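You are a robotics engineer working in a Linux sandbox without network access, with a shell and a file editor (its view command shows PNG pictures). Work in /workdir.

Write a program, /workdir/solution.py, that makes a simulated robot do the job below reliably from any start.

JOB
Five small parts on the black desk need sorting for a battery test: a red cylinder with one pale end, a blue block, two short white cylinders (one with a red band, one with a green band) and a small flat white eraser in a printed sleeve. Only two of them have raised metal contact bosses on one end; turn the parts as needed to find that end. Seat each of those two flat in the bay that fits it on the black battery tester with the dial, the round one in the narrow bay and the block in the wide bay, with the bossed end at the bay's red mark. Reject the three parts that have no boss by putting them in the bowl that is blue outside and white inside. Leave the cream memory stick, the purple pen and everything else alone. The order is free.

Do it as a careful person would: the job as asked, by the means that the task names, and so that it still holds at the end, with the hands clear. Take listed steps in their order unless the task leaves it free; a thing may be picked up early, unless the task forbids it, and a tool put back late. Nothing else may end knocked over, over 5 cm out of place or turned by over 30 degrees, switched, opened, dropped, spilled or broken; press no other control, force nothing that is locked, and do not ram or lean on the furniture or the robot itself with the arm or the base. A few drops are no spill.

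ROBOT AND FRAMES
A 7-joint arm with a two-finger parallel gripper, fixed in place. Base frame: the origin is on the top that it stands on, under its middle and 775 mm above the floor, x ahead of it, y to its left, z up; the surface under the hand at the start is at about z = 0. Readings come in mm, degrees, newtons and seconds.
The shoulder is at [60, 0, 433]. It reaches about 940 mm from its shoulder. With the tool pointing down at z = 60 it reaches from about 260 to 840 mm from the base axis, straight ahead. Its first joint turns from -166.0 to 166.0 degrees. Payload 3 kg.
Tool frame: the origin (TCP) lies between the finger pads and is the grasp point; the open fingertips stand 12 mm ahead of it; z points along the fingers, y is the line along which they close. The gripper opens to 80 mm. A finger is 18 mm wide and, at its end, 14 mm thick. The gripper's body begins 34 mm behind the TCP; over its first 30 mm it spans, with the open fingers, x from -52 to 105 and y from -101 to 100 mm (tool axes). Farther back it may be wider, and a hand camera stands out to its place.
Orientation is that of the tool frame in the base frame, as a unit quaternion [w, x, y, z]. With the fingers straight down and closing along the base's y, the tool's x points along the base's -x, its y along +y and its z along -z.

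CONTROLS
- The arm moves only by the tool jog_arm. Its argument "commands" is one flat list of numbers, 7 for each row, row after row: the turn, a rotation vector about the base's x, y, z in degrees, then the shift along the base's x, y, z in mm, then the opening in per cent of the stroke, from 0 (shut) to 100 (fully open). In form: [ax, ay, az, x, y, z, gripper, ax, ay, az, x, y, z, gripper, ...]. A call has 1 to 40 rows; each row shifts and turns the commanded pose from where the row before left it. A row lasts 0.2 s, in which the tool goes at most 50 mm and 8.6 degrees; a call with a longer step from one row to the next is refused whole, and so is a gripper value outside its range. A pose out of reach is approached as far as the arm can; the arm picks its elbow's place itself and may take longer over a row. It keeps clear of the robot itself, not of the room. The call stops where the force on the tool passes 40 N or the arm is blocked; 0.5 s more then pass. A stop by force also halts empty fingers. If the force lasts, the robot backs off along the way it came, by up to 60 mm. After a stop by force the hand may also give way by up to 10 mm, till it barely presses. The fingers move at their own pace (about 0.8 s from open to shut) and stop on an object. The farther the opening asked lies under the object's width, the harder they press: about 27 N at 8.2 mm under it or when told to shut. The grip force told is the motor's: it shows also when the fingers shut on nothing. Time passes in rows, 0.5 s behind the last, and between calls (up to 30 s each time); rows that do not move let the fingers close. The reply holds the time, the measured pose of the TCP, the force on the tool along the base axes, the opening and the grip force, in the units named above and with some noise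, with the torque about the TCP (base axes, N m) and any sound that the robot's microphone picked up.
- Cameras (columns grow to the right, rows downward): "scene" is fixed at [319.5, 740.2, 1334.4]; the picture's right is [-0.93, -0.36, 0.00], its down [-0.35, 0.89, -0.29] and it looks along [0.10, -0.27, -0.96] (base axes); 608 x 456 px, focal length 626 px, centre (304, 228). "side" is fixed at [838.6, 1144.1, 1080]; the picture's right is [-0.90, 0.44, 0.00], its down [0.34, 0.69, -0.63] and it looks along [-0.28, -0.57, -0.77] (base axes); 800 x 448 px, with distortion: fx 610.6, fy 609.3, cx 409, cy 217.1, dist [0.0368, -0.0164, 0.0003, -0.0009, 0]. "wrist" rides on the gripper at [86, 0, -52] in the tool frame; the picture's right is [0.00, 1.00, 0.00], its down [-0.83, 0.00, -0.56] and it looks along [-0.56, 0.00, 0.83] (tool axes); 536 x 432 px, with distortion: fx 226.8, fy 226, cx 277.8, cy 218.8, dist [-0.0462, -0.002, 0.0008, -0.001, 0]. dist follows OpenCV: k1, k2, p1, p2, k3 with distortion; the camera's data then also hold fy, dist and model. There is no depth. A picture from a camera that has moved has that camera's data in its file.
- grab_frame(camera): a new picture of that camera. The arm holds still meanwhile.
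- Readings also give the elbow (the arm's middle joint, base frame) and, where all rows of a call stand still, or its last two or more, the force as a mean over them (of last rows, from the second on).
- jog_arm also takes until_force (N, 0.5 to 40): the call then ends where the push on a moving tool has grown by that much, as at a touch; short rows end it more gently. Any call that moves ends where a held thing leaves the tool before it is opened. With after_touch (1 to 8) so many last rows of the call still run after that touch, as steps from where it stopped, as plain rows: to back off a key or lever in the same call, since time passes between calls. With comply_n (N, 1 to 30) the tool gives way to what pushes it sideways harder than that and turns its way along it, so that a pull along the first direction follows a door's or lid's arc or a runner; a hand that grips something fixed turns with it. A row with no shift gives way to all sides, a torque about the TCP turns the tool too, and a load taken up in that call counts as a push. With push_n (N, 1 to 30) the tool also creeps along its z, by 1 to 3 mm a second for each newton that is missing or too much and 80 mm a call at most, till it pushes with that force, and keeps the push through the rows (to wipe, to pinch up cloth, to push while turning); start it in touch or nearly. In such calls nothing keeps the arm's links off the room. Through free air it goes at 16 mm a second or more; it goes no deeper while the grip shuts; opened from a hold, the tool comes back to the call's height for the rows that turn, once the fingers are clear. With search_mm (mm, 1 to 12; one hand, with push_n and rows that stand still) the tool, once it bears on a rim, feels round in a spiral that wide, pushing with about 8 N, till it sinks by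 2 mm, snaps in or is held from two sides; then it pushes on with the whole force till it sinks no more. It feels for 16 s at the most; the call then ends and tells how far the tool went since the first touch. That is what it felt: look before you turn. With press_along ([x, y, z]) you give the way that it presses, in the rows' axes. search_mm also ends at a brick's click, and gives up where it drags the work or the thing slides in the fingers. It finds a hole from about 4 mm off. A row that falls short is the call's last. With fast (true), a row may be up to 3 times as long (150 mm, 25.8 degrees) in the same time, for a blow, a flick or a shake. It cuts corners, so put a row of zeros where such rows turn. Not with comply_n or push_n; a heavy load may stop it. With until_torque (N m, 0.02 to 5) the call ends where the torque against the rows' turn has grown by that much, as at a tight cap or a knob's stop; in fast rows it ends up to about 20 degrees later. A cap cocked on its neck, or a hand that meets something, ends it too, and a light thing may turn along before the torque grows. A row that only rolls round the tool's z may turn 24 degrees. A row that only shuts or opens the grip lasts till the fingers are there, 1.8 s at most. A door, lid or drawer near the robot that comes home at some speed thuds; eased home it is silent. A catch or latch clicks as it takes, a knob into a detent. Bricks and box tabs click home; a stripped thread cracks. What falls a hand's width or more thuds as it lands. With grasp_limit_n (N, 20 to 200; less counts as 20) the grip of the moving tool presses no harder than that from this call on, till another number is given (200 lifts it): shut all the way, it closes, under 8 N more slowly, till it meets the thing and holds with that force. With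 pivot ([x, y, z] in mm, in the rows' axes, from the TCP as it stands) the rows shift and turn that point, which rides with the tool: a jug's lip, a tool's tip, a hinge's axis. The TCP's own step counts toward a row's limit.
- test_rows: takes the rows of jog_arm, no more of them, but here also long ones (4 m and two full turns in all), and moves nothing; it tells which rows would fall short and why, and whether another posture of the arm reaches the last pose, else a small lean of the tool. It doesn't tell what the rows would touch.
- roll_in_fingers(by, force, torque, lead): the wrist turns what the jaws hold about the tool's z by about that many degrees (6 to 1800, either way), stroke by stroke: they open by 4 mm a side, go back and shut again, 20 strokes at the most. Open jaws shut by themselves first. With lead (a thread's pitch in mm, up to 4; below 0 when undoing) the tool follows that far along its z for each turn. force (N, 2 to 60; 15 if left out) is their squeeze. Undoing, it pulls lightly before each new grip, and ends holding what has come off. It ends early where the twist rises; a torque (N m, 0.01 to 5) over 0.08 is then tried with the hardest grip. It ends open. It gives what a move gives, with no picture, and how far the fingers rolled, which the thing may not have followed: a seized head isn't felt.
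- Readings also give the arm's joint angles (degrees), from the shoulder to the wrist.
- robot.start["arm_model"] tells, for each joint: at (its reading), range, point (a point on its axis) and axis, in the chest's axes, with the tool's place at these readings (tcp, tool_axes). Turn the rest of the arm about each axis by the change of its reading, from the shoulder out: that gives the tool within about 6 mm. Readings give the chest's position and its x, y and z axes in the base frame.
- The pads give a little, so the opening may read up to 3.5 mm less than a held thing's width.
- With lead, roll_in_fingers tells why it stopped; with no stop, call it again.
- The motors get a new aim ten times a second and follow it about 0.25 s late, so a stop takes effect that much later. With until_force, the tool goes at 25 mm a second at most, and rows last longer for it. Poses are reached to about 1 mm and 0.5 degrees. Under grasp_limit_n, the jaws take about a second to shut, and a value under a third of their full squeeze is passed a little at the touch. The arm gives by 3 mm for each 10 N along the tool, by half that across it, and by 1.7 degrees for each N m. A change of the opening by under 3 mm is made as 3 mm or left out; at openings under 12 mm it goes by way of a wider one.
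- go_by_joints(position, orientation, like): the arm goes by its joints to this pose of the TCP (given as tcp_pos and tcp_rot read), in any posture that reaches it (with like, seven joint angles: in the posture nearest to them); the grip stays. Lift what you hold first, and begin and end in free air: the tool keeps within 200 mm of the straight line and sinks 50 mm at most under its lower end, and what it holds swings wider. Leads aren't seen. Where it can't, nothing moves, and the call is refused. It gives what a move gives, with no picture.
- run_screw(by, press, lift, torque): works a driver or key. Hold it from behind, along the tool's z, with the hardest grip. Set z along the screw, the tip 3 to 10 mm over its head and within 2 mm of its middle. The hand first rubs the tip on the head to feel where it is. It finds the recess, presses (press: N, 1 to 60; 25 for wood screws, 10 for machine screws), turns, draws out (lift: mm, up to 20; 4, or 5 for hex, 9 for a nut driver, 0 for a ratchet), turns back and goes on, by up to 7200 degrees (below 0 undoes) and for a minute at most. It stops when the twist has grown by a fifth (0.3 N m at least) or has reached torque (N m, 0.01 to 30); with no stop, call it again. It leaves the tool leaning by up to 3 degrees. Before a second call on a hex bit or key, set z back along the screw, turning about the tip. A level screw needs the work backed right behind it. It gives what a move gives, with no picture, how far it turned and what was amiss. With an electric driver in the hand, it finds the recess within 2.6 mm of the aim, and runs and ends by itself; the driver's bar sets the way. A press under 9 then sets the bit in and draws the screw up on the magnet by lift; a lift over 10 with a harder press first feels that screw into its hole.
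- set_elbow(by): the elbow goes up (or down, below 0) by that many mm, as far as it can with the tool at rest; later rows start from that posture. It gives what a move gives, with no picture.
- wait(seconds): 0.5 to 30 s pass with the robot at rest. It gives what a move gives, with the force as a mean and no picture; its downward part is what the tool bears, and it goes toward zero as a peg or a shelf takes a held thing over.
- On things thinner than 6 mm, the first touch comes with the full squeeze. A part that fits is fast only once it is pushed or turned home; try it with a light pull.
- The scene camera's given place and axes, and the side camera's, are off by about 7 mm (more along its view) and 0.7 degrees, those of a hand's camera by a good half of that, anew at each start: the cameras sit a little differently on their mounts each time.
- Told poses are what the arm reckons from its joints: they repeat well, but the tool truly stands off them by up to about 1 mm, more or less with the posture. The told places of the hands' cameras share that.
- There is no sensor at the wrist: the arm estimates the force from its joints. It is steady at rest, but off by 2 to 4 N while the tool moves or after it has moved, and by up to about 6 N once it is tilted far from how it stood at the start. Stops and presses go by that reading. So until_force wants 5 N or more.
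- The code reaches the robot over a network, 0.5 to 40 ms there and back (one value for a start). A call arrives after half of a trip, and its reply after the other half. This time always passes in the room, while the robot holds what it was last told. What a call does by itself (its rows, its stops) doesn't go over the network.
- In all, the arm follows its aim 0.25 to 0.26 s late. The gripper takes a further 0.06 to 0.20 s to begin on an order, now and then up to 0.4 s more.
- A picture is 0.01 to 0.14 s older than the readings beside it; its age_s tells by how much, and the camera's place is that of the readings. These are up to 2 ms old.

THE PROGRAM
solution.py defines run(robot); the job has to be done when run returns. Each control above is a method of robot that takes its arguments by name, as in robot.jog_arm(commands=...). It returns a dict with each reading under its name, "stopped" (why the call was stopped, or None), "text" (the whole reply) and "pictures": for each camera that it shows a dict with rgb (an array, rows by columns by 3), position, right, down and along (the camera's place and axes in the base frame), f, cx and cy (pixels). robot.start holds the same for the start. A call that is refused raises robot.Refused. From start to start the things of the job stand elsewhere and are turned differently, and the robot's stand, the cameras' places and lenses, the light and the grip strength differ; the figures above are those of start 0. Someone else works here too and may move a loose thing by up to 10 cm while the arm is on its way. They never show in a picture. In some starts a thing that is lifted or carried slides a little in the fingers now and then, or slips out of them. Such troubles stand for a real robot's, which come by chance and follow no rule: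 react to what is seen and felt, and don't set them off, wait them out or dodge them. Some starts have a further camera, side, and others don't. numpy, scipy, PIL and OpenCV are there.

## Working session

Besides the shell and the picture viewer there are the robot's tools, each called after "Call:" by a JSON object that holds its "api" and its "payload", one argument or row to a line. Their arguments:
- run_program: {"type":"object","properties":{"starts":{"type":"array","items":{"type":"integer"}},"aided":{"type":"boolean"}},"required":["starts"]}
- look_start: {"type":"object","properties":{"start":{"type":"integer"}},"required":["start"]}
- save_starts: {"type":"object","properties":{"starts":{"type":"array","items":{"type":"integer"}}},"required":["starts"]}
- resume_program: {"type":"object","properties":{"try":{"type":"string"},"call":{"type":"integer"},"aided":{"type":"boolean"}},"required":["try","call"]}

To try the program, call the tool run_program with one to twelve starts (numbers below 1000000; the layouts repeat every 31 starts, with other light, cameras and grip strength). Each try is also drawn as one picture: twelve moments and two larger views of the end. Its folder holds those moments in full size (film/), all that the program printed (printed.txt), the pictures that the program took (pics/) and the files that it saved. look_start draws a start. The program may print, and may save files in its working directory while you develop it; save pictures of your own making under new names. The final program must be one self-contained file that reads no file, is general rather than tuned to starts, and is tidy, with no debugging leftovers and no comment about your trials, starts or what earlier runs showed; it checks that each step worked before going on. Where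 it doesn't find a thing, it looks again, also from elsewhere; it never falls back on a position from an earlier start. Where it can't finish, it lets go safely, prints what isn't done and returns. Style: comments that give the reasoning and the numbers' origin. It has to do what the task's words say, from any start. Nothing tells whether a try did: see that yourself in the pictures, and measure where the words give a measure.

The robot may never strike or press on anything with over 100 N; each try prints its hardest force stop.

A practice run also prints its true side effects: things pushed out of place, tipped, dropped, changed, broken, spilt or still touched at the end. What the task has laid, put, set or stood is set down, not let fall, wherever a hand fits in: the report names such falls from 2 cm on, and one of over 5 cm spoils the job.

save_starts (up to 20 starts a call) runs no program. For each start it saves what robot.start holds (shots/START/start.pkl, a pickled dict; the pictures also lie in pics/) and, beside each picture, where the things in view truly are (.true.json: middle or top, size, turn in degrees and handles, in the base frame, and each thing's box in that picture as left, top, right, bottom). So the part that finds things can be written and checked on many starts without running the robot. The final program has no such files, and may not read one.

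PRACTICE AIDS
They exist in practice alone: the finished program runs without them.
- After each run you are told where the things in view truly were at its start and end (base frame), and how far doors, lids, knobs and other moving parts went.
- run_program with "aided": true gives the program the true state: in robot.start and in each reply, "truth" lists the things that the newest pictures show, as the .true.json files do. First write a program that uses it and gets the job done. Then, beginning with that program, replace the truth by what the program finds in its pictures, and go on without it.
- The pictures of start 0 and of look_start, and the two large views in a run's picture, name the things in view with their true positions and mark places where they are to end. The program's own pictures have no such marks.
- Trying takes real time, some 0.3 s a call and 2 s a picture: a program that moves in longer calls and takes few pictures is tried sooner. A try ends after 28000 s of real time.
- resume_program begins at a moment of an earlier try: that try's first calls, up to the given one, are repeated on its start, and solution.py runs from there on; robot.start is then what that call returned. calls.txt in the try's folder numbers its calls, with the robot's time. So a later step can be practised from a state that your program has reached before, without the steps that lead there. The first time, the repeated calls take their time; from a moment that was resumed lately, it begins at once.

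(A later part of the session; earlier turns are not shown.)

```bash
cd /workdir; ls; ls src dev; wc -l src/*; cat src/10_geometry.py src/20_arm.py
```

```text
dev
pics
runs
shots
solution.py
src
start0
dev:
ba.py
common.py
devlib.py
e1.py
e2.py
e3.py
e4.py
e5.py
e6.py
kin0.py
load.py
mk.py
mont.py
o1.py
o2.py
o3.py
o4.py
o5.py
o6.py
pv.py
sph0.py
t1.py
t_ba.py
t_ba2.py
t_bowl.py
t_feas.py
t_hand.py
t_marks.py
t_parts.py
t_room.py
t_room2.py
t_rows.py
t_tester.py
t_tune.py
tab.py
tab2.py
v1.py
v2.py
v3.py
v4.py
v5.py
v6.py
v7.py
world0.py

src:
10_geometry.py
20_arm.py
30_plan.py
35_grasp.py
40_camera.py
50_room.py
55_match.py
57_things.py
70_motion.py
   55 src/10_geometry.py
  151 src/20_arm.py
  207 src/30_plan.py
  132 src/35_grasp.py
  105 src/40_camera.py
  115 src/50_room.py
  209 src/55_match.py
   95 src/57_things.py
   68 src/70_motion.py
 1137 total
from collections import namedtuple

import cv2
import numpy as np
from numpy.linalg import inv, norm
from scipy.optimize import least_squares
from scipy.spatial.transform import Rotation


# ======================================================================================
# Geometry. Lengths are mm, angles degrees; a pose is a 4 x 4 matrix in the base frame.
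# ======================================================================================

def shift(x=0.0, y=0.0, z=0.0):
    """A translation; arrays give a stack of them, here and in `turn`."""
    x, y, z = np.broadcast_arrays(x, y, z)
    T = np.tile(np.eye(4), x.shape + (1, 1))
    T[..., :3, 3] = np.stack([x, y, z], -1)
    return T


def turn(axis, angle):
    angle = np.radians(angle)
    i, j = {'x': (1, 2), 'y': (2, 0), 'z': (0, 1)}[axis]
    T = np.tile(np.eye(4), np.shape(angle) + (1, 1))
    T[..., i, i] = T[..., j, j] = np.cos(angle)
    T[..., j, i], T[..., i, j] = np.sin(angle), -np.sin(angle)
    return T


def level(x, y, yaw, z=0.0):
    return shift(x, y, z) @ turn('z', yaw)


def hand_down(yaw, pitch=0.0, roll=0.0):
    """The tool with the fingers down and the camera on the side `yaw`. A positive pitch
    leans the wrist away from the camera, a positive roll leans it to the tool's +y."""
    return turn('z', yaw) @ turn('x', 180) @ turn('y', pitch) @ turn('x', roll)


def apply(T, points):
    points = np.asarray(points, float)
    return points @ np.swapaxes(T[..., :3, :3], -1, -2) + (T[..., None, :3, 3] if points.ndim > 1 else T[..., :3, 3])


def heading(T):
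    return np.degrees(np.arctan2(T[..., 1, 0], T[..., 0, 0]))


def unit(v):
    return v / np.maximum(norm(v, axis=-1, keepdims=True), 1e-9)


def wrap(angle, period=360):
    return (angle + period / 2) % period - period / 2
# ======================================================================================
# The arm: kinematics, and its body as spheres.
# ======================================================================================

# Link table (a, d, twist) of this 7-joint arm and the map from the joint readings to its
# angles. They agree with robot.start["arm_model"] and give the told TCP within 0.3 mm.
LINKS = [(0, 0, 0), (0, 0, -90), (0, 316, 90), (82.5, 0, 90), (-82.5, 384, -90), (0, 0, 90), (88, 0, 90)]
LINK_POSES = [shift(a) @ turn('x', twist) @ shift(z=d) for a, d, twist in LINKS]
JOINT_SIGN = np.array([1, 1, 1, -1, 1, -1, 1])
JOINT_ZERO = np.array([0, 0, 0, 0, 0, 180, 45])
JOINT_LOW = np.array([-164, -99, -164, 6, -164, -33, -209.0])
JOINT_HIGH = np.array([164, 99, 164, 174, 164, 179, 119.0])
SHOULDER = shift(60, 0, 433)
TOOL = level(0, 0, 135, 207)
FINGERTIP = 12.0        # the fingertips stand this far ahead of the TCP


def link_frames(q):
    """For postures q (n x 7): the poses of the seven links and of the tool (n x 8 x 4 x 4)."""
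    turns = turn('z', np.atleast_2d(q) * JOINT_SIGN + JOINT_ZERO)
    frames, T = [], SHOULDER
    for i, link in enumerate(LINK_POSES):
        T = T @ link @ turns[:, i]
        frames.append(T)
    return np.stack(frames + [T @ TOOL], 1)


def tool_pose(q):
    return link_frames(q)[0, -1]


def solve_postures(targets, seeds, rounds=40):
    """Damped least squares from each seed to its tool pose: (postures, which arrived).
    Like the robot's own control it takes the least joint motion, so from a seed nearby it
    also foretells where a straight jog leaves the elbow."""
    q = np.array(seeds, float)
    targets = np.broadcast_to(targets, (len(q), 4, 4))
    busy = np.arange(len(q))
    for _ in range(rounds):
        F = link_frames(q[busy])
        tool, goal = F[:, 7], targets[busy]
        twist = Rotation.from_matrix(goal[:, :3, :3] @ tool[:, :3, :3].transpose(0, 2, 1)).as_rotvec()
        error = np.c_[(goal[:, :3, 3] - tool[:, :3, 3]) / 300, twist]    # 300 mm count as a radian
        size = norm(error, axis=1)
        far = size > 3e-4
        busy, F, error, size = busy[far], F[far], error[far], size[far]
        if not len(busy):
            break
        axes = F[:, :7, :3, 2] * JOINT_SIGN[:, None]
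        J = np.concatenate([np.cross(axes, F[:, 7:, :3, 3] - F[:, :7, :3, 3]) / 300, axes], 2)
        damping = (1e-5 + 0.05 * size ** 2)[:, None, None] * np.eye(6)
        step = J @ np.linalg.solve(J.transpose(0, 2, 1) @ J + damping, error[..., None])
        q[busy] = np.clip(q[busy] + np.degrees(step[..., 0]), JOINT_LOW, JOINT_HIGH)
    arrived = np.ones(len(q), bool)
    arrived[busy] = False
    return q, arrived


def chain(link, start, end, count, radius, end_radius=None):
    radii = np.linspace(radius, end_radius or radius, count)
    return [(link, *p, r) for p, r in zip(np.linspace(start, end, count), radii)]


# Spheres (link, x, y, z, radius) fitted to the robot's outline in the cameras' pictures.
ARM_SPHERES = (
    chain(0, (0, 0, -190), (0, -20, -90), 3, 60) + chain(0, (0, -30, -30), (0, -75, 0), 2, 60)
    + chain(1, (0, 0, 30), (0, 0, 75), 2, 60) + chain(1, (0, -60, 45), (0, -190, 0), 4, 60)
    + chain(2, (0, 0, -110), (50, 30, -40), 3, 60) + chain(2, (82, 20, 0), (82, 58, 0), 2, 59)
    + chain(3, (0, 0, 20), (0, 0, 58), 2, 59) + chain(3, (-40, 40, 35), (-82, 110, 0), 3, 60)
    + chain(4, (0, 0, -255), (0, 15, -205), 2, 58) + chain(4, (0, 45, -175), (0, 75, -125), 3, 52, 42)
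    + chain(4, (0, 82, -100), (0, 85, -45), 3, 42, 45) + chain(4, (0, 55, 0), (0, 85, 0), 2, 52)
    + chain(5, (0, 0, -25), (0, 0, 15), 2, 50) + chain(5, (45, 12, 0), (45, 12, 0), 1, 50)
    + chain(5, (88, -35, 0), (88, 42, 0), 4, 50) + chain(6, (0, 0, 78), (0, 0, 78), 1, 52)
    + chain(6, (30, 45, 82), (48, 58, 82), 2, 26) + chain(6, (45, 30, 82), (58, 48, 82), 2, 26))
# The gripper's body and lower edges, the box on its back, the camera with its bracket.
HAND_SPHERES = (
    chain(7, (0, -76, -75), (0, 76, -75), 7, 28) + chain(7, (0, 55, -105), (0, 92, -95), 3, 13)
    + chain(7, (-8, -90, -44), (-8, 90, -44), 16, 11) + chain(7, (8, -90, -44), (8, 90, -44), 16, 11)
    + chain(7, (-40, -5, -60), (-40, 5, -60), 2, 17) + chain(7, (-37, 0, -78), (-37, 0, -78), 1, 23)
    + chain(7, (35, 0, -100), (70, 0, -75), 3, 13) + chain(7, (91, -6, -65), (91, 6, -65), 2, 19))
# One finger; its y counts from the pad's face.
FINGER_SPHERES = (
    chain(7, (-4, 5, 7), (4, 5, 7), 2, 5) + chain(7, (-4, 9, 7), (4, 9, 7), 2, 5)
    + chain(7, (0, 7, -2), (0, 16, -28), 4, 9.5, 12))
SPHERES = np.array(ARM_SPHERES + HAND_SPHERES + 2 * FINGER_SPHERES)
SPHERE_LINK = SPHERES[:, 0].astype(int)
SPHERE_SIDE = np.repeat([0, 1, -1], [len(ARM_SPHERES + HAND_SPHERES)] + 2 * [len(FINGER_SPHERES)])
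# The tool's place is known better than the elbow's, so a gap at the hand or at a finger
# counts for more than the same gap at the arm.
SPHERE_WEIGHT = np.where(SPHERE_SIDE != 0, 4.0, np.where(SPHERE_LINK == 7, 2.0, 1.0))


def sphere_offsets(opening):
    """Each sphere's place on its link; an array of openings gives a stack of them."""
    offsets = np.tile(SPHERES[:, 1:4], np.shape(opening) + (1, 1))
    finger = SPHERE_SIDE != 0
    offsets[..., finger, 1] = (SPHERES[finger, 2] + np.asarray(opening)[..., None] / 2) * SPHERE_SIDE[finger]
    return offsets


def sphere_centres(frames, opening):
    offsets = sphere_offsets(opening)
    centres = np.empty((len(frames), len(SPHERES), 3))
    for link in range(8):
        centres[:, SPHERE_LINK == link] = apply(frames[:, link], offsets[..., SPHERE_LINK == link, :])
    return centres


def solid(T, x, y, z, grow=0.0, hollow=False):
    """An upright box over the ranges x, y, z of the level frame T. `grow` rounds it out
    sideways (a point grows into a cylinder); `hollow` leaves only that outer wall."""
    centre = apply(T, (np.mean(x), np.mean(y), np.mean(z)))
    return (*centre, T[0, 0], T[1, 0], np.ptp(x) / 2, np.ptp(y) / 2, np.ptp(z) / 2, grow, hollow)


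def distances(points, solids):
    """Signed distance of every point (... x 3) to every solid (... x m)."""
    cx, cy, cz, cos, sin, hx, hy, hz, grow, hollow = np.asarray(solids, np.float32).T
    x, y, z = (points[..., i, None].astype(np.float32) for i in range(3))
    x, y = x - cx, y - cy
    u, v = np.abs(x * cos + y * sin) - hx, np.abs(y * cos - x * sin) - hy
    across = np.hypot(np.maximum(u, 0), np.maximum(v, 0)) + np.minimum(np.maximum(u, v), 0) - grow
    across = np.where(hollow > 0, np.abs(across + 3) - 3, across)
    height = np.abs(z - cz) - hz
    return np.hypot(np.maximum(across, 0), np.maximum(height, 0)) + np.minimum(np.maximum(across, height), 0)


def cast(origins, rays, solids):
    """How far each ray (... x 3) runs till it enters each solid (... x m); inf for a miss."""
    cx, cy, cz, cos, sin, hx, hy, hz, grow, _ = np.asarray(solids, np.float32).T
    x, y, z = (np.asarray(origins, np.float32)[..., i, None] - c for i, c in enumerate((cx, cy, cz)))
    a, b, c = (rays[..., i, None].astype(np.float32) for i in range(3))
    # The box is cut by the circle round it, which makes a grown point a cylinder.
    flat = a * a + b * b + 1e-9
    middle = -(x * a + y * b) / flat
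    square = middle ** 2 - (x * x + y * y - (np.hypot(hx, hy) + grow) ** 2) / flat
    half = np.sqrt(np.maximum(square, 0))
    enter, leave = middle - half, middle + half
    for start, rate, size in ((x * cos + y * sin, a * cos + b * sin, hx + grow),
                              (y * cos - x * sin, b * cos - a * sin, hy + grow), (z, c, hz)):
        rate = 1 / np.where(np.abs(rate) < 1e-6, 1e-6, rate)
        middle, half = -start * rate, size * np.abs(rate)
        enter, leave = np.maximum(enter, middle - half), np.minimum(leave, middle + half)
    return np.where((enter < leave) & (enter > 0), enter, np.inf)


# The robot's own stand, measured in the pictures: plate, foot, the arm's base, camera post.
# The robot refuses to come within 5 mm of its plate, so the plate is given 3 mm more.
BASE = np.eye(4)
STAND = [solid(BASE, (-200, 150), (-125, 213), (70, 103), 3), solid(BASE, (0, 0), (0, 0), (0, 70), 105),
         solid(BASE, (-20, 68), (-15, 15), (100, 240), 84), solid(BASE, (-165, -165), (180, 180), (100, 1300), 35)]
```

```bash
cd /workdir; cat src/30_plan.py src/35_grasp.py
```

```text
# ======================================================================================
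# Planning: postures and joint paths that keep clear of a list of solids.
# ======================================================================================

MOVING = np.flatnonzero(SPHERE_LINK >= 2)       # the first two links never leave the stand
NEAR_BASE = np.flatnonzero(SPHERE_LINK <= 1)
NEAR_HAND = np.flatnonzero(SPHERE_LINK >= 4)
HAND = np.flatnonzero(SPHERE_LINK == 7)
WRIST = np.array(chain(7, (0, 0, -129), (0, 0, -249), 5, 50))
# About how far a degree of each joint carries the parts beyond it, in mm.
JOINT_REACH = np.array([9, 9, 6, 7, 4, 4, 2.0])
PLENTY = 40.0       # larger gaps than this all count alike


class Space:
    """The room as the arm meets it. The fingers and the load may come right up to the
    `supports`; `load` is (points in the tool frame, radius) of a held part."""

    def __init__(self, solids, opening, load=None, supports=()):
        self.solids = np.array([*solids, *supports], np.float32)
        self.support = np.arange(len(self.solids)) >= len(solids)
        self.opening, self.load = opening, load

    def least_gap(self, centres, radius, weight, finger, tools):
        if self.load is not None:
            count = len(self.load[0])
            centres = np.concatenate([centres, apply(tools, self.load[0])], 1)
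            radius, weight = np.r_[radius, [self.load[1]] * count], np.r_[weight, [4.0] * count]
            finger = np.r_[finger, [True] * count]
        gaps = np.full(centres.shape[:2], PLENTY)
        top = self.solids[:, 2] + self.solids[:, 7]
        for low, high in ((-np.inf, 25), (25, 125), (125, np.inf)):     # low things meet few spheres
            band = (top > low) & (top <= high)
            if band.any():
                i, k = np.nonzero(centres[..., 2] - radius - PLENTY / weight < top[band].max())
                far = distances(centres[i, k], self.solids[band])
                far[finger[k, None] & self.support[band]] = np.inf
                gaps[i, k] = np.minimum(gaps[i, k], (far.min(1) - radius[k]) * weight[k])
        return gaps.min(1)

    def clearance(self, q, opening=None):
        """The smallest weighted gap of each posture, to the room and to the arm itself."""
        q = np.atleast_2d(q)
        frames = link_frames(q)
        centres, radius = sphere_centres(frames, self.opening if opening is None else opening), SPHERES[:, 4]
        least = self.least_gap(centres[:, MOVING], radius[MOVING], SPHERE_WEIGHT[MOVING],
                               SPHERE_SIDE[MOVING] != 0, frames[:, 7])
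        a, b = centres[:, NEAR_HAND], centres[:, NEAR_BASE]
        square = (a * a).sum(2)[:, :, None] + (b * b).sum(2)[:, None] - 2 * a @ b.transpose(0, 2, 1)
        own = np.sqrt(np.maximum(square, 0)) - radius[NEAR_HAND, None] - radius[NEAR_BASE]
        return np.minimum(least, own.min((1, 2)))

    def hand_clearance(self, tools, opening=None):
        """The same for what is rigid with the hand, at tool poses: a cheap first sieve."""
        offsets = sphere_offsets(self.opening if opening is None else opening)[..., HAND, :]
        centres = np.concatenate([apply(tools, offsets), apply(tools, WRIST[:, 1:4])], 1)
        return self.least_gap(centres, np.r_[SPHERES[HAND, 4], WRIST[:, 4]], np.r_[SPHERE_WEIGHT[HAND], [1.0] * 5],
                              np.r_[SPHERE_SIDE[HAND] != 0, [False] * 5], tools)


def travel(a, b):
    return norm((np.asarray(a) - b) * JOINT_REACH, axis=-1)


def between(a, b, spacing=14.0):
    return np.linspace(a, b, int(travel(a, b) / spacing) + 2)


def connect(space, start, goal, margin, rng, tries):
    """Two random trees grown towards each other (RRT-Connect); a list of postures or None."""
    def grow(tree, target, longest):
        nodes, parents = tree
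        near = int(np.argmin(travel(np.array(nodes), target)))
        way = between(nodes[near], target)[1:]
        free = 0
        while free < min(len(way), longest):
            ok = space.clearance(way[free:free + 12]) >= margin
            free += len(ok) if ok.all() else int(np.argmin(ok))
            if not ok.all():
                break
        if free:
            nodes.append(way[free - 1])
            parents.append(near)
        return free > 0, free == len(way)

    def branch(tree):
        path, i = [], len(tree[0]) - 1
        while i >= 0:
            path.append(tree[0][i])
            i = tree[1][i]
        return path

    trees = [([start], [-1]), ([goal], [-1])]
    for i in range(tries):
        this, other = trees[i % 2], trees[1 - i % 2]
        # Samples round the trees' own nodes find the way out of a narrow place sooner.
        around = this[0][rng.integers(len(this[0]))]
        spread = rng.choice([60, 150, 400]) / JOINT_REACH
        sample = np.clip(around + rng.normal(size=7) * spread, JOINT_LOW + 2, JOINT_HIGH - 2)
        if grow(this, sample, 24)[0] and grow(other, this[0][-1], 1000)[1]:
            return branch(trees[0])[::-1] + branch(trees[1])[1:]
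    return None


def plan_path(space, start, goal, rng):
    """A short joint path with room to spare, as a list of postures, or None."""
    ends = space.clearance([start, goal]).min()
    wanted = 30.0

    def cost(a, b):
        way = between(a, b)
        gaps = space.clearance(way)
        price = 1 + 12 * np.maximum(1 - gaps / wanted, 0) ** 2
        if space.load is not None:      # a part that slips should not fall far
            price += np.maximum(link_frames(way)[:, 7, 2, 3] - 110, 0) / 100
        return np.inf if gaps.min() < margin else 25 + travel(a, b) * price.mean()

    if space.clearance(between(start, goal)).min() >= min(wanted, ends - 0.5) and travel(start, goal) < 400:
        return [start, goal]
    for share, tries in ((1.0, 1500), (0.6, 3000), (0.35, 5000)):
        margin = min(20 * share, ends - 1)
        path = [start, goal] if np.isfinite(cost(start, goal)) else connect(space, start, goal, margin, rng, tries)
        if path:
            break
    else:
        return None
    # Random improvement: drop a corner, move one, or bend a straight piece.
    costs = [cost(a, b) for a, b in zip(path, path[1:])]
    for _ in range(150 + 40 * min(len(path), 12)):
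        i = rng.integers(len(path) - 1)
        j = min(i + rng.integers(1, 4), len(path) - 1)
        if j > i + 1 and rng.random() < 0.3:
            piece = [path[i], path[j]]
        else:
            middle = path[i + 1] + rng.random() * 0.5 * ((path[i] + path[j]) / 2 - path[i + 1])
            if j == i + 1:
                middle = path[i] + rng.uniform(0.1, 0.9) * (path[j] - path[i])
            middle = middle + rng.normal(size=7) * rng.choice([6, 20, 45]) / JOINT_REACH
            piece = [path[i], np.clip(middle, JOINT_LOW + 2, JOINT_HIGH - 2), path[j]]
        new = [cost(a, b) for a, b in zip(piece, piece[1:])]
        if sum(new) < sum(costs[i:j]):
            path[i:j + 1], costs[i:j] = piece, new
    return path


Choice = namedtuple('Choice', 'score gap posture poses opening x')


def worth(gap):
    """What a weighted gap is worth: no more beyond 25, and under 10 each step counts threefold."""
    return np.minimum(gap, 25) + 2 * np.minimum(gap - 10, 0)


def choose_posture(space, family, bounds, q_now, rng, samples=1500, hurry=1.0):
    """The best way to do something that leaves some freedom, as a Choice, or None.

    `family(x)` turns rows of free parameters within `bounds` into (poses, opening, merit): for
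    each row the tool poses that the hand passes by straight jogs, the fingers' opening, and how
    well that row suits the purpose. To the merit come the clearance, the distance from the
    joints' ends and a little for a short way. Random rows are bred for a few generations,
    first for the hand alone, which is cheap, then for the whole arm."""
    low, high = np.array(bounds, float).T

    def mutate(x, spread):
        return np.clip(x + rng.normal(size=x.shape) * (high - low) * spread * rng.random((len(x), 1)), low, high)

    def rate_hand(x):
        poses, opening, merit = family(x)
        return merit + worth(np.minimum(*(space.hand_clearance(poses[:, k], opening) for k in (0, -1))))

    def rate_arm(x, seeds):
        first, ok = solve_postures(family(x)[0][:, 0], seeds)
        x, first = x[ok], first[ok]
        if not len(x):
            return x, first, np.zeros(0), np.zeros(0)
        poses, opening, merit = family(x)
        q, gap, slack = first, np.full(len(x), np.inf), np.full(len(x), np.inf)
        for k in range(poses.shape[1]):
            q, ok = solve_postures(poses[:, k], q, 8)
            gap = np.minimum(gap, np.where(ok, space.clearance(q, opening), -99))
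            slack = np.minimum(slack, np.minimum(q - JOINT_LOW, JOINT_HIGH - q).min(1))
        # With joint 6 near 0 the wrist is stretched, and a small jog swings joints 5 and 7 far.
        score = (merit + worth(gap) + 2 * np.minimum(slack - 6, 0) - 0.3 * np.maximum(8 - np.abs(first[:, 5]), 0)
                 - hurry * travel(first, q_now) / 120)
        return x, first, score, gap

    x = rng.uniform(low, high, (samples, len(low)))
    score = rate_hand(x)
    x, score = x[np.argsort(-score)[:150]], np.sort(score)[::-1][:150]
    for spread in (0.15, 0.1, 0.1, 0.05):       # each row improves on its own, so they stay varied
        trial = mutate(x, spread)
        new = rate_hand(trial)
        x[new > score], score = trial[new > score], np.maximum(new, score)
    x = np.repeat(x, 6, 0)
    seeds = rng.uniform(JOINT_LOW, JOINT_HIGH, (len(x), 7))
    seeds[::6] = q_now
    pool = rate_arm(x, seeds)
    if not len(pool[0]):
        return None
    for keep, spread in ((80, 0.12), (60, 0.1), (40, 0.08), (30, 0.06), (20, 0.04), (20, 0.03), (10, 0.02), (10, 0.01)):
        pool = [a[np.argsort(-pool[2])[:keep]] for a in pool]
        x, seeds = (np.repeat(a, 240 // keep, 0) for a in pool[:2])
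        young = rate_arm(mutate(x, spread), seeds + rng.normal(size=seeds.shape) * 150 * spread)
        pool = [np.concatenate(pair) for pair in zip(pool, young)]
    x, q, score, gap = (a[np.argmax(pool[2])] for a in pool)
    poses, opening, _ = family(x[None])
    return Choice(score, gap, q, poses[0], float(np.ravel(opening)[0]), x)
# ======================================================================================
# The parts, the tester and the bowl, and the ways to hold a part and to put it down.
# ======================================================================================

class Part:
    """One of the five parts. Its pose has x along its length, towards the bosses if any."""

    def __init__(self, name, size, is_round, bay=None):
        self.name, self.size, self.round, self.bay = name, np.array(size, float), is_round, bay
        self.pose = None
        self.done = False

    def outline(self, T):
        """Spheres that stand for the part at pose T: (centres, radius)."""
        radius = self.size.min() / 2
        reach = self.size / 2 - radius
        spots = np.array([(x, y, z) for x in (-1, -0.5, 0, 0.5, 1) for y, z in ((-1, -1), (1, 1))]) * reach
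        return apply(T, spots), radius + (0 if self.round else 1.5)

    def solid(self):
        length, width, height = self.size / 2
        return solid(self.pose, (-length, length), (-width, width), (-height, height))


# The tester's frame: origin under its middle, x to the right, y towards the dial. The red
# marks are at the bays' -y ends. All measures are from close pictures of it.
NARROW_BAY, WIDE_BAY = level(-40, -26, -90, 39), level(32, -26, -90, 39)     # floors; x points at the mark
TESTER_TOP, BAY_WALL = 34.0, 42.0
BOWL_RADIUS, BOWL_HEIGHT, BOWL_FLOOR = 75.0, 68.0, 7.5
TIP_GAP = 1.3       # the tool stands up to 1 mm off its told pose, so the fingertips stop this short


def tester_solids(T):
    """The case, the dial and button, and the two bays up to their contact tabs."""
    return [solid(T, (-75, 75), (-85, 85), (0, TESTER_TOP + 1)), solid(T, (-68, 60), (32, 82), (0, 43)),
            solid(T @ NARROW_BAY, (-30, 30), (-12, 12), (-7, 7)), solid(T @ WIDE_BAY, (-30, 30), (-19, 19), (-7, 7))]


def bowl_solid(centre, hollow=False):
    return solid(shift(*centre), (0, 0), (0, 0), (0, BOWL_HEIGHT), BOWL_RADIUS, hollow)


def sin(angle):
    return np.sin(np.radians(angle))


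def cos(angle):
    return np.cos(np.radians(angle))


def tip_height(tools, opening):
    """The height of the fingers' lowest corner; a finger ends 18 mm wide and 14 mm thick."""
    up = tools[..., 2, :]
    return up[..., 3] + FINGERTIP * up[..., 2] - 9 * np.abs(up[..., 0]) - (opening / 2 + 14) * np.abs(up[..., 1])


def span(part, skew):
    """How wide the part is between the pads when they are turned by `skew` from its sides."""
    length, width, _ = part.size
    s, c = np.abs(sin(skew)), np.abs(cos(skew))
    return np.minimum((24 * s + width) / np.maximum(c, 1e-3), length * s + width * c)


def approach(grasp):
    """The grasp with the pose before it: back along the fingers, until their tips are 32 mm
    higher, which is above anything that lies flat on the desk."""
    back = 32 / np.maximum(-grasp[:, 2, 2], 0.6)
    return np.stack([grasp @ shift(z=-back), grasp @ shift(z=-back / 2), grasp], 1)


def any_grasp(part):
    """(family, bounds) of the ways to lift a part whose turn does not matter: by its sides,
    by its ends, or in between, where it either swings into line or is held by its corners."""
    length, _, height = part.size

    def family(x):
        yaw, pitch, roll, along, spare = x.T
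        skew = np.abs(wrap(yaw, 180))
        along = along * (length / 2 - 9) * np.clip(1 - skew / 40, 0, 1)
        opening = np.minimum(span(part, skew) + 2 * spare, 80)
        tool = hand_down(yaw, pitch, roll) @ shift(z=-FINGERTIP)
        rise = TIP_GAP - tip_height(tool, opening)
        contact = 5 * sin(pitch)        # a leaning pad meets the part with its lower corner
        grasp = part.pose @ shift(along + contact * cos(yaw), contact * sin(yaw), rise - height / 2) @ tool
        awkward = np.minimum(0.004 * skew ** 2, 2 + 0.03 * (90 - skew) ** 2)
        merit = -np.minimum(awkward, 25 if part.round else 12) - 0.003 * pitch ** 2 - 0.2 * roll ** 2 - 0.02 * along ** 2
        return approach(grasp), opening, merit - 0.8 * (7 - spare) ** 2

    return family, [(-180, 180), (-35, 50), (-6, 6), (-1, 1), (3.5, 7)]


def side_hold(part, flip, pitch, along, depth):
    """The tool in the part's frame when the pads lie on its sides and reach `depth` under its top."""
    rise = part.size[2] / 2 - depth + 9 * np.abs(sin(pitch))
    return shift(along + 5 * sin(pitch) * cos(flip), 0, rise) @ hand_down(flip, pitch) @ shift(z=-FINGERTIP)


def hold_merit(part, pitch, along, depth):
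    """A cylinder needs the pads past its axis; the block is safe with 8 mm of its height."""
    short = np.maximum(11 - depth, 0) * 2 if part.round else np.maximum(8 - depth, 0)
    return -0.003 * pitch ** 2 - 0.02 * along ** 2 - 0.6 * short ** 2


def side_grasp(part, hold, along, skew, roll):
    """(poses, opening, merit) for getting that hold where the part lies. The hand may come
    skew to it, as the closing pads swing it into line while both their edges meet its sides."""
    length, width, height = part.size
    roll = roll * part.round
    opening = span(part, skew) + 11
    grasp = part.pose @ shift(along) @ turn('z', skew) @ turn('x', roll) @ shift(-along) @ hold
    too_low = np.maximum(part.pose[2, 3] - height / 2 + TIP_GAP - tip_height(grasp, opening), 0)
    overhang = np.maximum(11 + width / 2 * np.abs(sin(skew)) - (length / 2 - np.abs(along)) * cos(skew), 0)
    merit = -0.004 * skew ** 2 - 0.03 * roll ** 2 - 30 * too_low - overhang * np.minimum(np.abs(skew) / 5, 4)
    return approach(shift(z=too_low) @ grasp), opening, merit


def seating(part, bay, hold, roll, tail):
    """(poses, opening, merit) for letting go of the part in its bay. Where the hand has no
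    room, the part is let go with one lower edge in place and the other a few mm up."""
    length, width, height = part.size / 2
    roll, tail = np.broadcast_arrays(roll, tail)
    edge = shift(np.sign(tail) * length, 0 if part.round else -np.sign(roll) * width, 0)
    if part.round:
        rest = edge @ turn('y', tail) @ inv(edge) @ shift(z=height) @ turn('x', roll)
    else:
        rest = edge @ turn('y', tail) @ turn('x', roll) @ inv(edge) @ shift(z=height)
    opening = np.full(roll.shape, part.size[1] + 6)
    tool = bay @ rest @ hold
    lift = np.maximum(BAY_WALL + TIP_GAP - tip_height(tool, opening), 0.5)
    fall = rest[:, 2, 3] - height + lift
    poses = np.stack([shift(z=lift + up) @ tool for up in (22, 10, 0)], 1)
    return poses, opening, -0.8 * fall - 0.1 * fall ** 2 - 0.005 * roll ** 2
```

```bash
cd /workdir; cat src/40_camera.py src/50_room.py src/70_motion.py
```

```text
# ======================================================================================
# Pictures.
# ======================================================================================

class Picture:
    """One picture with its camera. `pose` has x to the right, y down and z along the view."""

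    def __init__(self, data, posture, opening, correction=np.eye(4)):
        self.rgb = np.asarray(data['rgb'], np.float32)[..., :3]
        self.told = shift(*data['position'])
        axes = np.array([data['right'], data['down'], data['along']], float).T
        self.told[:3, :3] = Rotation.from_matrix(axes).as_matrix()
        self.pose = self.told @ correction
        self.focal = np.array([data['f'], data.get('fy', data['f'])], float)
        self.centre = np.array([data['cx'], data['cy']], float)
        self.dist = np.array(data.get('dist', [0] * 5), float)
        self.size = np.array(self.rgb.shape[1::-1])
        self.robot = self.robot_mask(posture, opening)
        self.hidden = self.robot

    @property
    def place(self):
        return self.pose[:3, 3]

    def project(self, points, pose=None):
        """Pixels (... x 2) of points; those behind or far beside the camera land far outside."""
        pose = self.pose if pose is None else pose
        p = (np.asarray(points, float) - pose[:3, 3]) @ pose[:3, :3]
        depth = np.maximum(p[..., 2], 1e-3)
        x, y = p[..., 0] / depth, p[..., 1] / depth
        k1, k2, p1, p2, k3 = self.dist
        r2 = np.minimum(x * x + y * y, 3.0)
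        gain = 1 + r2 * (k1 + r2 * (k2 + r2 * k3))
        x, y = np.clip(x, -9, 9), np.clip(y, -9, 9)
        return np.stack([x * gain + 2 * p1 * x * y + p2 * (r2 + 2 * x * x),
                         y * gain + 2 * p2 * x * y + p1 * (r2 + 2 * y * y)], -1) * self.focal + self.centre

    def rays(self, pixels):
        pixels = np.asarray(pixels, float)
        K = np.array([[self.focal[0], 0, self.centre[0]], [0, self.focal[1], self.centre[1]], [0, 0, 1]])
        flat = cv2.undistortPointsIter(pixels.reshape(-1, 1, 2), K, self.dist, None, None, (3, 20, 1e-7))[:, 0]
        return unit(np.c_[flat, np.ones(len(flat))] @ self.pose[:3, :3].T).reshape(pixels.shape[:-1] + (3,))

    def on_level(self, pixels, z):
        rays = self.rays(pixels)
        return self.place + rays * ((z - self.place[2]) / np.minimum(rays[..., 2:], -1e-3))

    def inside(self, pixels, border=2):
        return ((pixels >= border) & (pixels <= self.size - 1 - border)).all(-1)

    def grain(self, point):
        """About how many mm a pixel covers at that point."""
        return float(unit(point - self.place) @ self.pose[:3, 2]) * norm(point - self.place) / self.focal[0]

    def hide(self, solids):
        """Mark the pixels that show the arm or one of these solids instead of the desk."""
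        v, u = np.mgrid[1:self.size[1]:3, 1:self.size[0]:3]
        blocked = np.isfinite(cast(self.place, self.rays(np.dstack([u, v])), solids).min(-1))
        self.hidden = self.robot | (cv2.resize(blocked.astype(np.float32), tuple(map(int, self.size))) > 0.1)

    def robot_mask(self, posture, opening):
        """The pixels that the arm may cover, with a margin for the camera's own error."""
        centres = sphere_centres(link_frames(posture), opening + 3)[0]     # the fingers' corners stand out
        far = norm(centres - self.place, axis=1)
        on_hand = far.min() < 40
        mask = np.zeros(self.size[::-1], np.uint8)
        ring = np.linspace(0, 2 * np.pi, 16)[:, None]
        for centre, radius, distance, link in zip(centres, SPHERES[:, 4], far, SPHERE_LINK):
            way = (centre - self.place) / distance
            if distance < radius + 25 or way @ self.pose[:3, 2] < 0.35:
                continue
            radius += 3 if on_hand and link == 7 else 6 + 0.012 * distance
            side = unit(np.cross(way, self.pose[:3, 0]))
            outline = self.project(centre + radius * (np.cos(ring) * side + np.sin(ring) * np.cross(way, side)))
            cv2.fillConvexPoly(mask, cv2.convexHull(np.round(outline).astype(np.int32)), 1)
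        return mask > 0


def in_sight(places, points, solids):
    """Whether no solid lies between each place and each point; both broadcast as ... x 3."""
    way = points - places
    return cast(places, unit(way), solids).min(-1) > norm(way, axis=-1) - 6


def viewing(mount, spots, solids, distance, yaw=(-180, 180), slant=15):
    """(family, bounds) of hand poses whose camera shows the spots from about that distance,
    no more than about `slant` off the vertical, in the part of its picture above the fingers."""
    target = spots.mean(0)

    def family(x):
        yaw, pitch, roll, u, v, far = x.T
        camera = hand_down(yaw, pitch, roll) @ mount
        way = (camera[:, :3, :3] @ unit(np.c_[u, v, np.ones(len(x))])[..., None])[..., 0]
        camera[:, :3, 3] = target - way * (far * distance)[:, None]
        p = apply(inv(camera), spots)
        framed = (np.abs(p[..., 0]) < p[..., 2]) & (p[..., 1] > -0.85 * p[..., 2]) & (p[..., 1] < 0.28 * p[..., 2])
        seen = (framed & in_sight(camera[:, None, :3, 3], spots, solids)).mean(1)
        lean = np.degrees(np.arccos(-way[:, 2]))
        merit = 60 * (seen - 1) - 0.01 * np.maximum(lean - slant, 0) ** 2 - 30 * np.log(far) ** 2
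        return (camera @ inv(mount))[:, None], np.full(len(x), LOOKING), merit - 0.001 * (pitch ** 2 + 3 * roll ** 2)

    return family, [yaw, (-15, 55), (-30, 30), (-0.4, 0.4), (-0.55, 0.1), (0.75, 1.8)]


LOOKING = 40.0      # the fingers' opening while they are not needed
# ======================================================================================
# The room. Its furniture was measured once, in a frame of its own: x along the desk to the
# right, y towards the wall. Where the robot stands in it is found from the pictures.
# ======================================================================================

NOTES = [(-596, 77), (-514, 62), (-411, 62), (-241, 62), (-145, 70), (-66, 69)]     # x, z; 74 mm square
DARK, LIGHT, ORANGE, YELLOW = range(4)
# How likely each of these four colours is on a kind of surface.
SURFACES = {'floor': (0.15, 0.08, 0.75, 0.02), 'black': (0.90, 0.07, 0.02, 0.01), 'wall': (0.45, 0.42, 0.04, 0.09),
            'piano': (0.70, 0.13, 0.15, 0.02), 'screen': (0.10, 0.74, 0.08, 0.08), 'note': (0.12, 0.15, 0.03, 0.70),
            'unknown': (0.52, 0.24, 0.20, 0.04)}


def room_surfaces(R):
    """What the cameras see of the room at pose R, as (solid, kind of surface)."""
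    return [(solid(R, (-1000, 352), (-140, 505), (-30, 0)), 'black'),
            (solid(R, (-3000, 3000), (530, 560), (-775, 2000)), 'wall'),
            (solid(R, (352, 3000), (-140, 530), (-775, 0)), 'unknown'),
            (solid(R, (-3000, -1000), (-140, 530), (-775, 0)), 'unknown'),
            (solid(R @ level(-28, -178, -32), (0, 1200), (-540, 0), (-30, 110)), 'piano'),
            (solid(R @ level(222, 324, -20), (-93, 93), (-105, 105), (0, 342)), 'black'),
            (solid(R, (-648, -3), (241, 263), (85, 515)), 'black'),
            (solid(R, (-507, -30), (240, 241), (232, 500)), 'screen'),
            *[(solid(R, (x - 37, x + 37), (239, 240), (z - 37, z + 37)), 'note') for x, z in NOTES]]


def desk_top(R):
    return solid(R, (-1000, 1500), (-140, 530), (-100, 0))


def furniture(R):
    """All that stands on or by the desk and is high enough to be in the hand's way."""
    return [solid(R, (-3000, 3000), (525, 700), (-100, 2000)),                          # wall
            solid(R, (-648, -3), (240, 264), (83, 516)),                                # monitor
            solid(R, (-547, -104), (264, 289), (143, 421)),                             # its back
            solid(R, (-3, 4), (245, 259), (230, 248)),                                  # its button
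            solid(R, (-635, -28), (238, 241), (24, 83)),                                # its notes
            solid(R, (-326, -326), (290, 321), (0, 299), 20),                           # its column
            solid(R, (-326, -326), (316, 316), (0, 13), 101),                           # its foot
            solid(R @ level(-294, 291, 60), (20, 120), (-4, 4), (60, 170)),             # its cable
            solid(R @ level(-294, 291, 62), (120, 200), (-4, 4), (0, 80)),
            solid(R @ level(222, 324, -20), (-93, 93), (-105, 105), (0, 342)),          # speaker
            solid(R @ level(217, 308, -20), (-108, 108), (-113, 113), (0, 44)),         # its pad
            solid(R @ level(120, 166, 6), (-30, 30), (-16, 16), (0, 47)),               # pocket camera
            solid(R, (260, 480), (120, 260), (0, 65)),                                  # odds and ends
            solid(R, (470, 1000), (170, 530), (0, 200)),                                # printer
            solid(R, (-513, -513), (71, 71), (0, 92), 105),                             # headphones
            solid(R, (-900, -620), (-100, 200), (0, 80)),                               # audio interface
            solid(R @ level(-28, -175, -32), (0, 1200), (-540, 0), (-50, 115))]         # piano


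def colour_classes(rgb):
    red, green, blue = np.moveaxis(cv2.GaussianBlur(rgb, (0, 0), 1.0) + 10, -1, 0)
    bright = np.maximum(red, green)
    orange = (red > 1.5 * blue) & (red > 1.17 * green) & (bright > 100)
    yellow = (green > 1.25 * blue) & (red < 1.15 * green) & (bright > 100)
    return np.select([orange, yellow, bright > 135], [ORANGE, YELLOW, LIGHT], DARK)


def room_evidence(picture, count, rng, sharpness):
    """Random rays of a picture, most of them near colour borders, with the colour they show."""
    classes = colour_classes(picture.rgb)
    telling = np.where(classes == YELLOW, 3, 1).astype(np.float32)
    border = cv2.morphologyEx(classes.astype(np.uint8), cv2.MORPH_GRADIENT, np.ones((3, 3))) > 0
    chance = (cv2.GaussianBlur(border * telling, (0, 0), sharpness) + 0.02) * ~picture.robot
    v, u = np.unravel_index(rng.choice(chance.size, count, p=chance.ravel() / chance.sum(dtype=float)), chance.shape)
    rays = picture.rays(np.c_[u, v])
    free = np.isinf(cast(picture.place, rays, STAND).min(1))
    return np.broadcast_to(picture.place, rays.shape)[free], rays[free], classes[v, u][free]


def fit_room(pictures, guess, spread, rng):
    """The room's pose that best explains the pictures' colours, within `spread` (mm, degrees)
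    of a guess. Returns it with the mean log likelihood of a ray."""
    solids, kinds = zip(*room_surfaces(np.eye(4)))
    table = np.log([SURFACES[kind] for kind in (*kinds, 'floor', 'unknown')])
    middle = np.array([-130.0, 100.0, 0.0])

    def poses(x):
        return guess @ level(x[:, 0] + middle[0], x[:, 1] + middle[1], x[:, 2]) @ shift(*-middle)

    def rate(x, evidence):
        places, rays, seen = evidence
        scores = []
        for back in np.array_split(inv(poses(x)), len(x) * len(seen) // 20000 + 1):
            if len(back):
                runs = cast(apply(back, places), rays @ back[:, :3, :3].transpose(0, 2, 1), solids)
                # Rays that run flat meet the far side of the room, which isn't modelled.
                missed = np.where(rays[:, 2] < -0.5, len(solids), len(solids) + 1)
                hit = np.where(np.isinf(runs.min(-1)), missed, runs.argmin(-1))
                scores.append(table[hit, seen].mean(1))
        return np.concatenate(scores)

    def gather(count, sharpness):
        return [np.concatenate(a) for a in zip(*(room_evidence(p, count // len(pictures), rng, sharpness) for p in pictures))]

    size = np.array([spread[0], spread[0], spread[1]], float)
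    wide = spread[0] > 100
    x = rng.uniform(-size, size, (2500 if wide else 60, 3))
    stages = [(500, 30, 60, (60, 40, 25)), (1500, 10, 15, (25, 12))] if wide else []
    for count, sharpness, keep, steps in stages + [(4000, 3, 6, (12, 6, 3, 1.5, 0.8))]:
        evidence = gather(count, sharpness)
        score = rate(x, evidence)
        for step in steps:
            best = np.argsort(-score)[:keep]
            young = np.repeat(x[best], 6, 0) + rng.normal(size=(6 * keep, 3)) * step * np.array([1, 1, 0.15])
            x, score = np.r_[x[best], young], np.r_[score[best], rate(young, evidence)]
        x = x[np.argsort(-score)[:2 * keep]]
    return poses(x[:1])[0], score.max()


def find_room(pictures, rng):
    """The first picture is the scene camera's, which looks at the part of the desk to be worked on."""
    x, y, _ = pictures[0].on_level(pictures[0].centre, 0)
    return fit_room(pictures, shift(x + 130, y - 100), (400, 180), rng)
# ======================================================================================
# Moving the arm.
# ======================================================================================

class Trouble(Exception):
    """A step did not work; the caller tries again or gives it up."""


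class Arm:
    def __init__(self, robot):
        self.robot = robot
        self.rng = np.random.default_rng(1)
        self.note(robot.start)
        self.asked = self.width     # the opening last asked for, in mm

    def note(self, reply):
        self.q = np.array(reply['joint angles'], float)
        self.pose = shift(*reply['tcp_pos'])
        self.pose[:3, :3] = Rotation.from_quat(np.roll(reply['tcp_rot'], -1)).as_matrix()
        self.width = float(reply['width'])
        return reply

    def rows(self, target, step):
        """Rows that lead straight to the target, `step` mm or 4 degrees at a time."""
        twist = np.degrees(Rotation.from_matrix(target[:3, :3] @ self.pose[:3, :3].T).as_rotvec())
        way = target[:3, 3] - self.pose[:3, 3]
        count = int(np.clip(np.ceil(max(norm(way) / step, norm(twist) / 4)), 1, 40))
        return [float(v) for v in (*twist / count, *way / count, self.asked / 0.8)] * count

    def can_jog(self, target):
        return 'fall short' not in self.robot.test_rows(commands=self.rows(target, 10))['text']

    def jog(self, target, step=10, feel=None):
        """Go straight to a pose nearby; with `feel`, stop at a touch of that many newtons.
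        Returns how many mm are missing."""
        options = {'until_force': feel} if feel else {}
        self.note(self.robot.jog_arm(commands=self.rows(target, step), **options))
        return norm(self.pose[:3, 3] - target[:3, 3])

    def grip(self, opening):
        self.asked = float(np.clip(opening, 0, 80))
        self.note(self.robot.jog_arm(commands=[0, 0, 0, 0, 0, 0, self.asked / 0.8]))

    def step_to(self, q):
        T = tool_pose(q)
        orientation = np.roll(Rotation.from_matrix(T[:3, :3]).as_quat(), 1)
        reply = self.note(self.robot.go_by_joints(position=T[:3, 3].tolist(), orientation=orientation.tolist(),
                                                  like=q.tolist()))
        if reply['stopped']:
            raise Trouble(f"the arm was stopped: {reply['stopped']}")

    def go(self, space, goal, check=None):
        """Go to a posture on a planned path, in pieces short enough for the robot to take
        each as a straight line of its joints. `check` is called after every piece."""
        for _ in range(4):
            path = plan_path(space, self.q, goal, self.rng)
            if path is None:
                break
            try:
                for a, b in zip(path, path[1:]):
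                    for q in between(a, b, 330)[1:]:
                        self.step_to(q)
                        if check:
                            check()
                return
            except self.robot.Refused as refusal:
                print('DEV refused', refusal, self.q.round(), q.round())
        raise Trouble('no clear way found')
```

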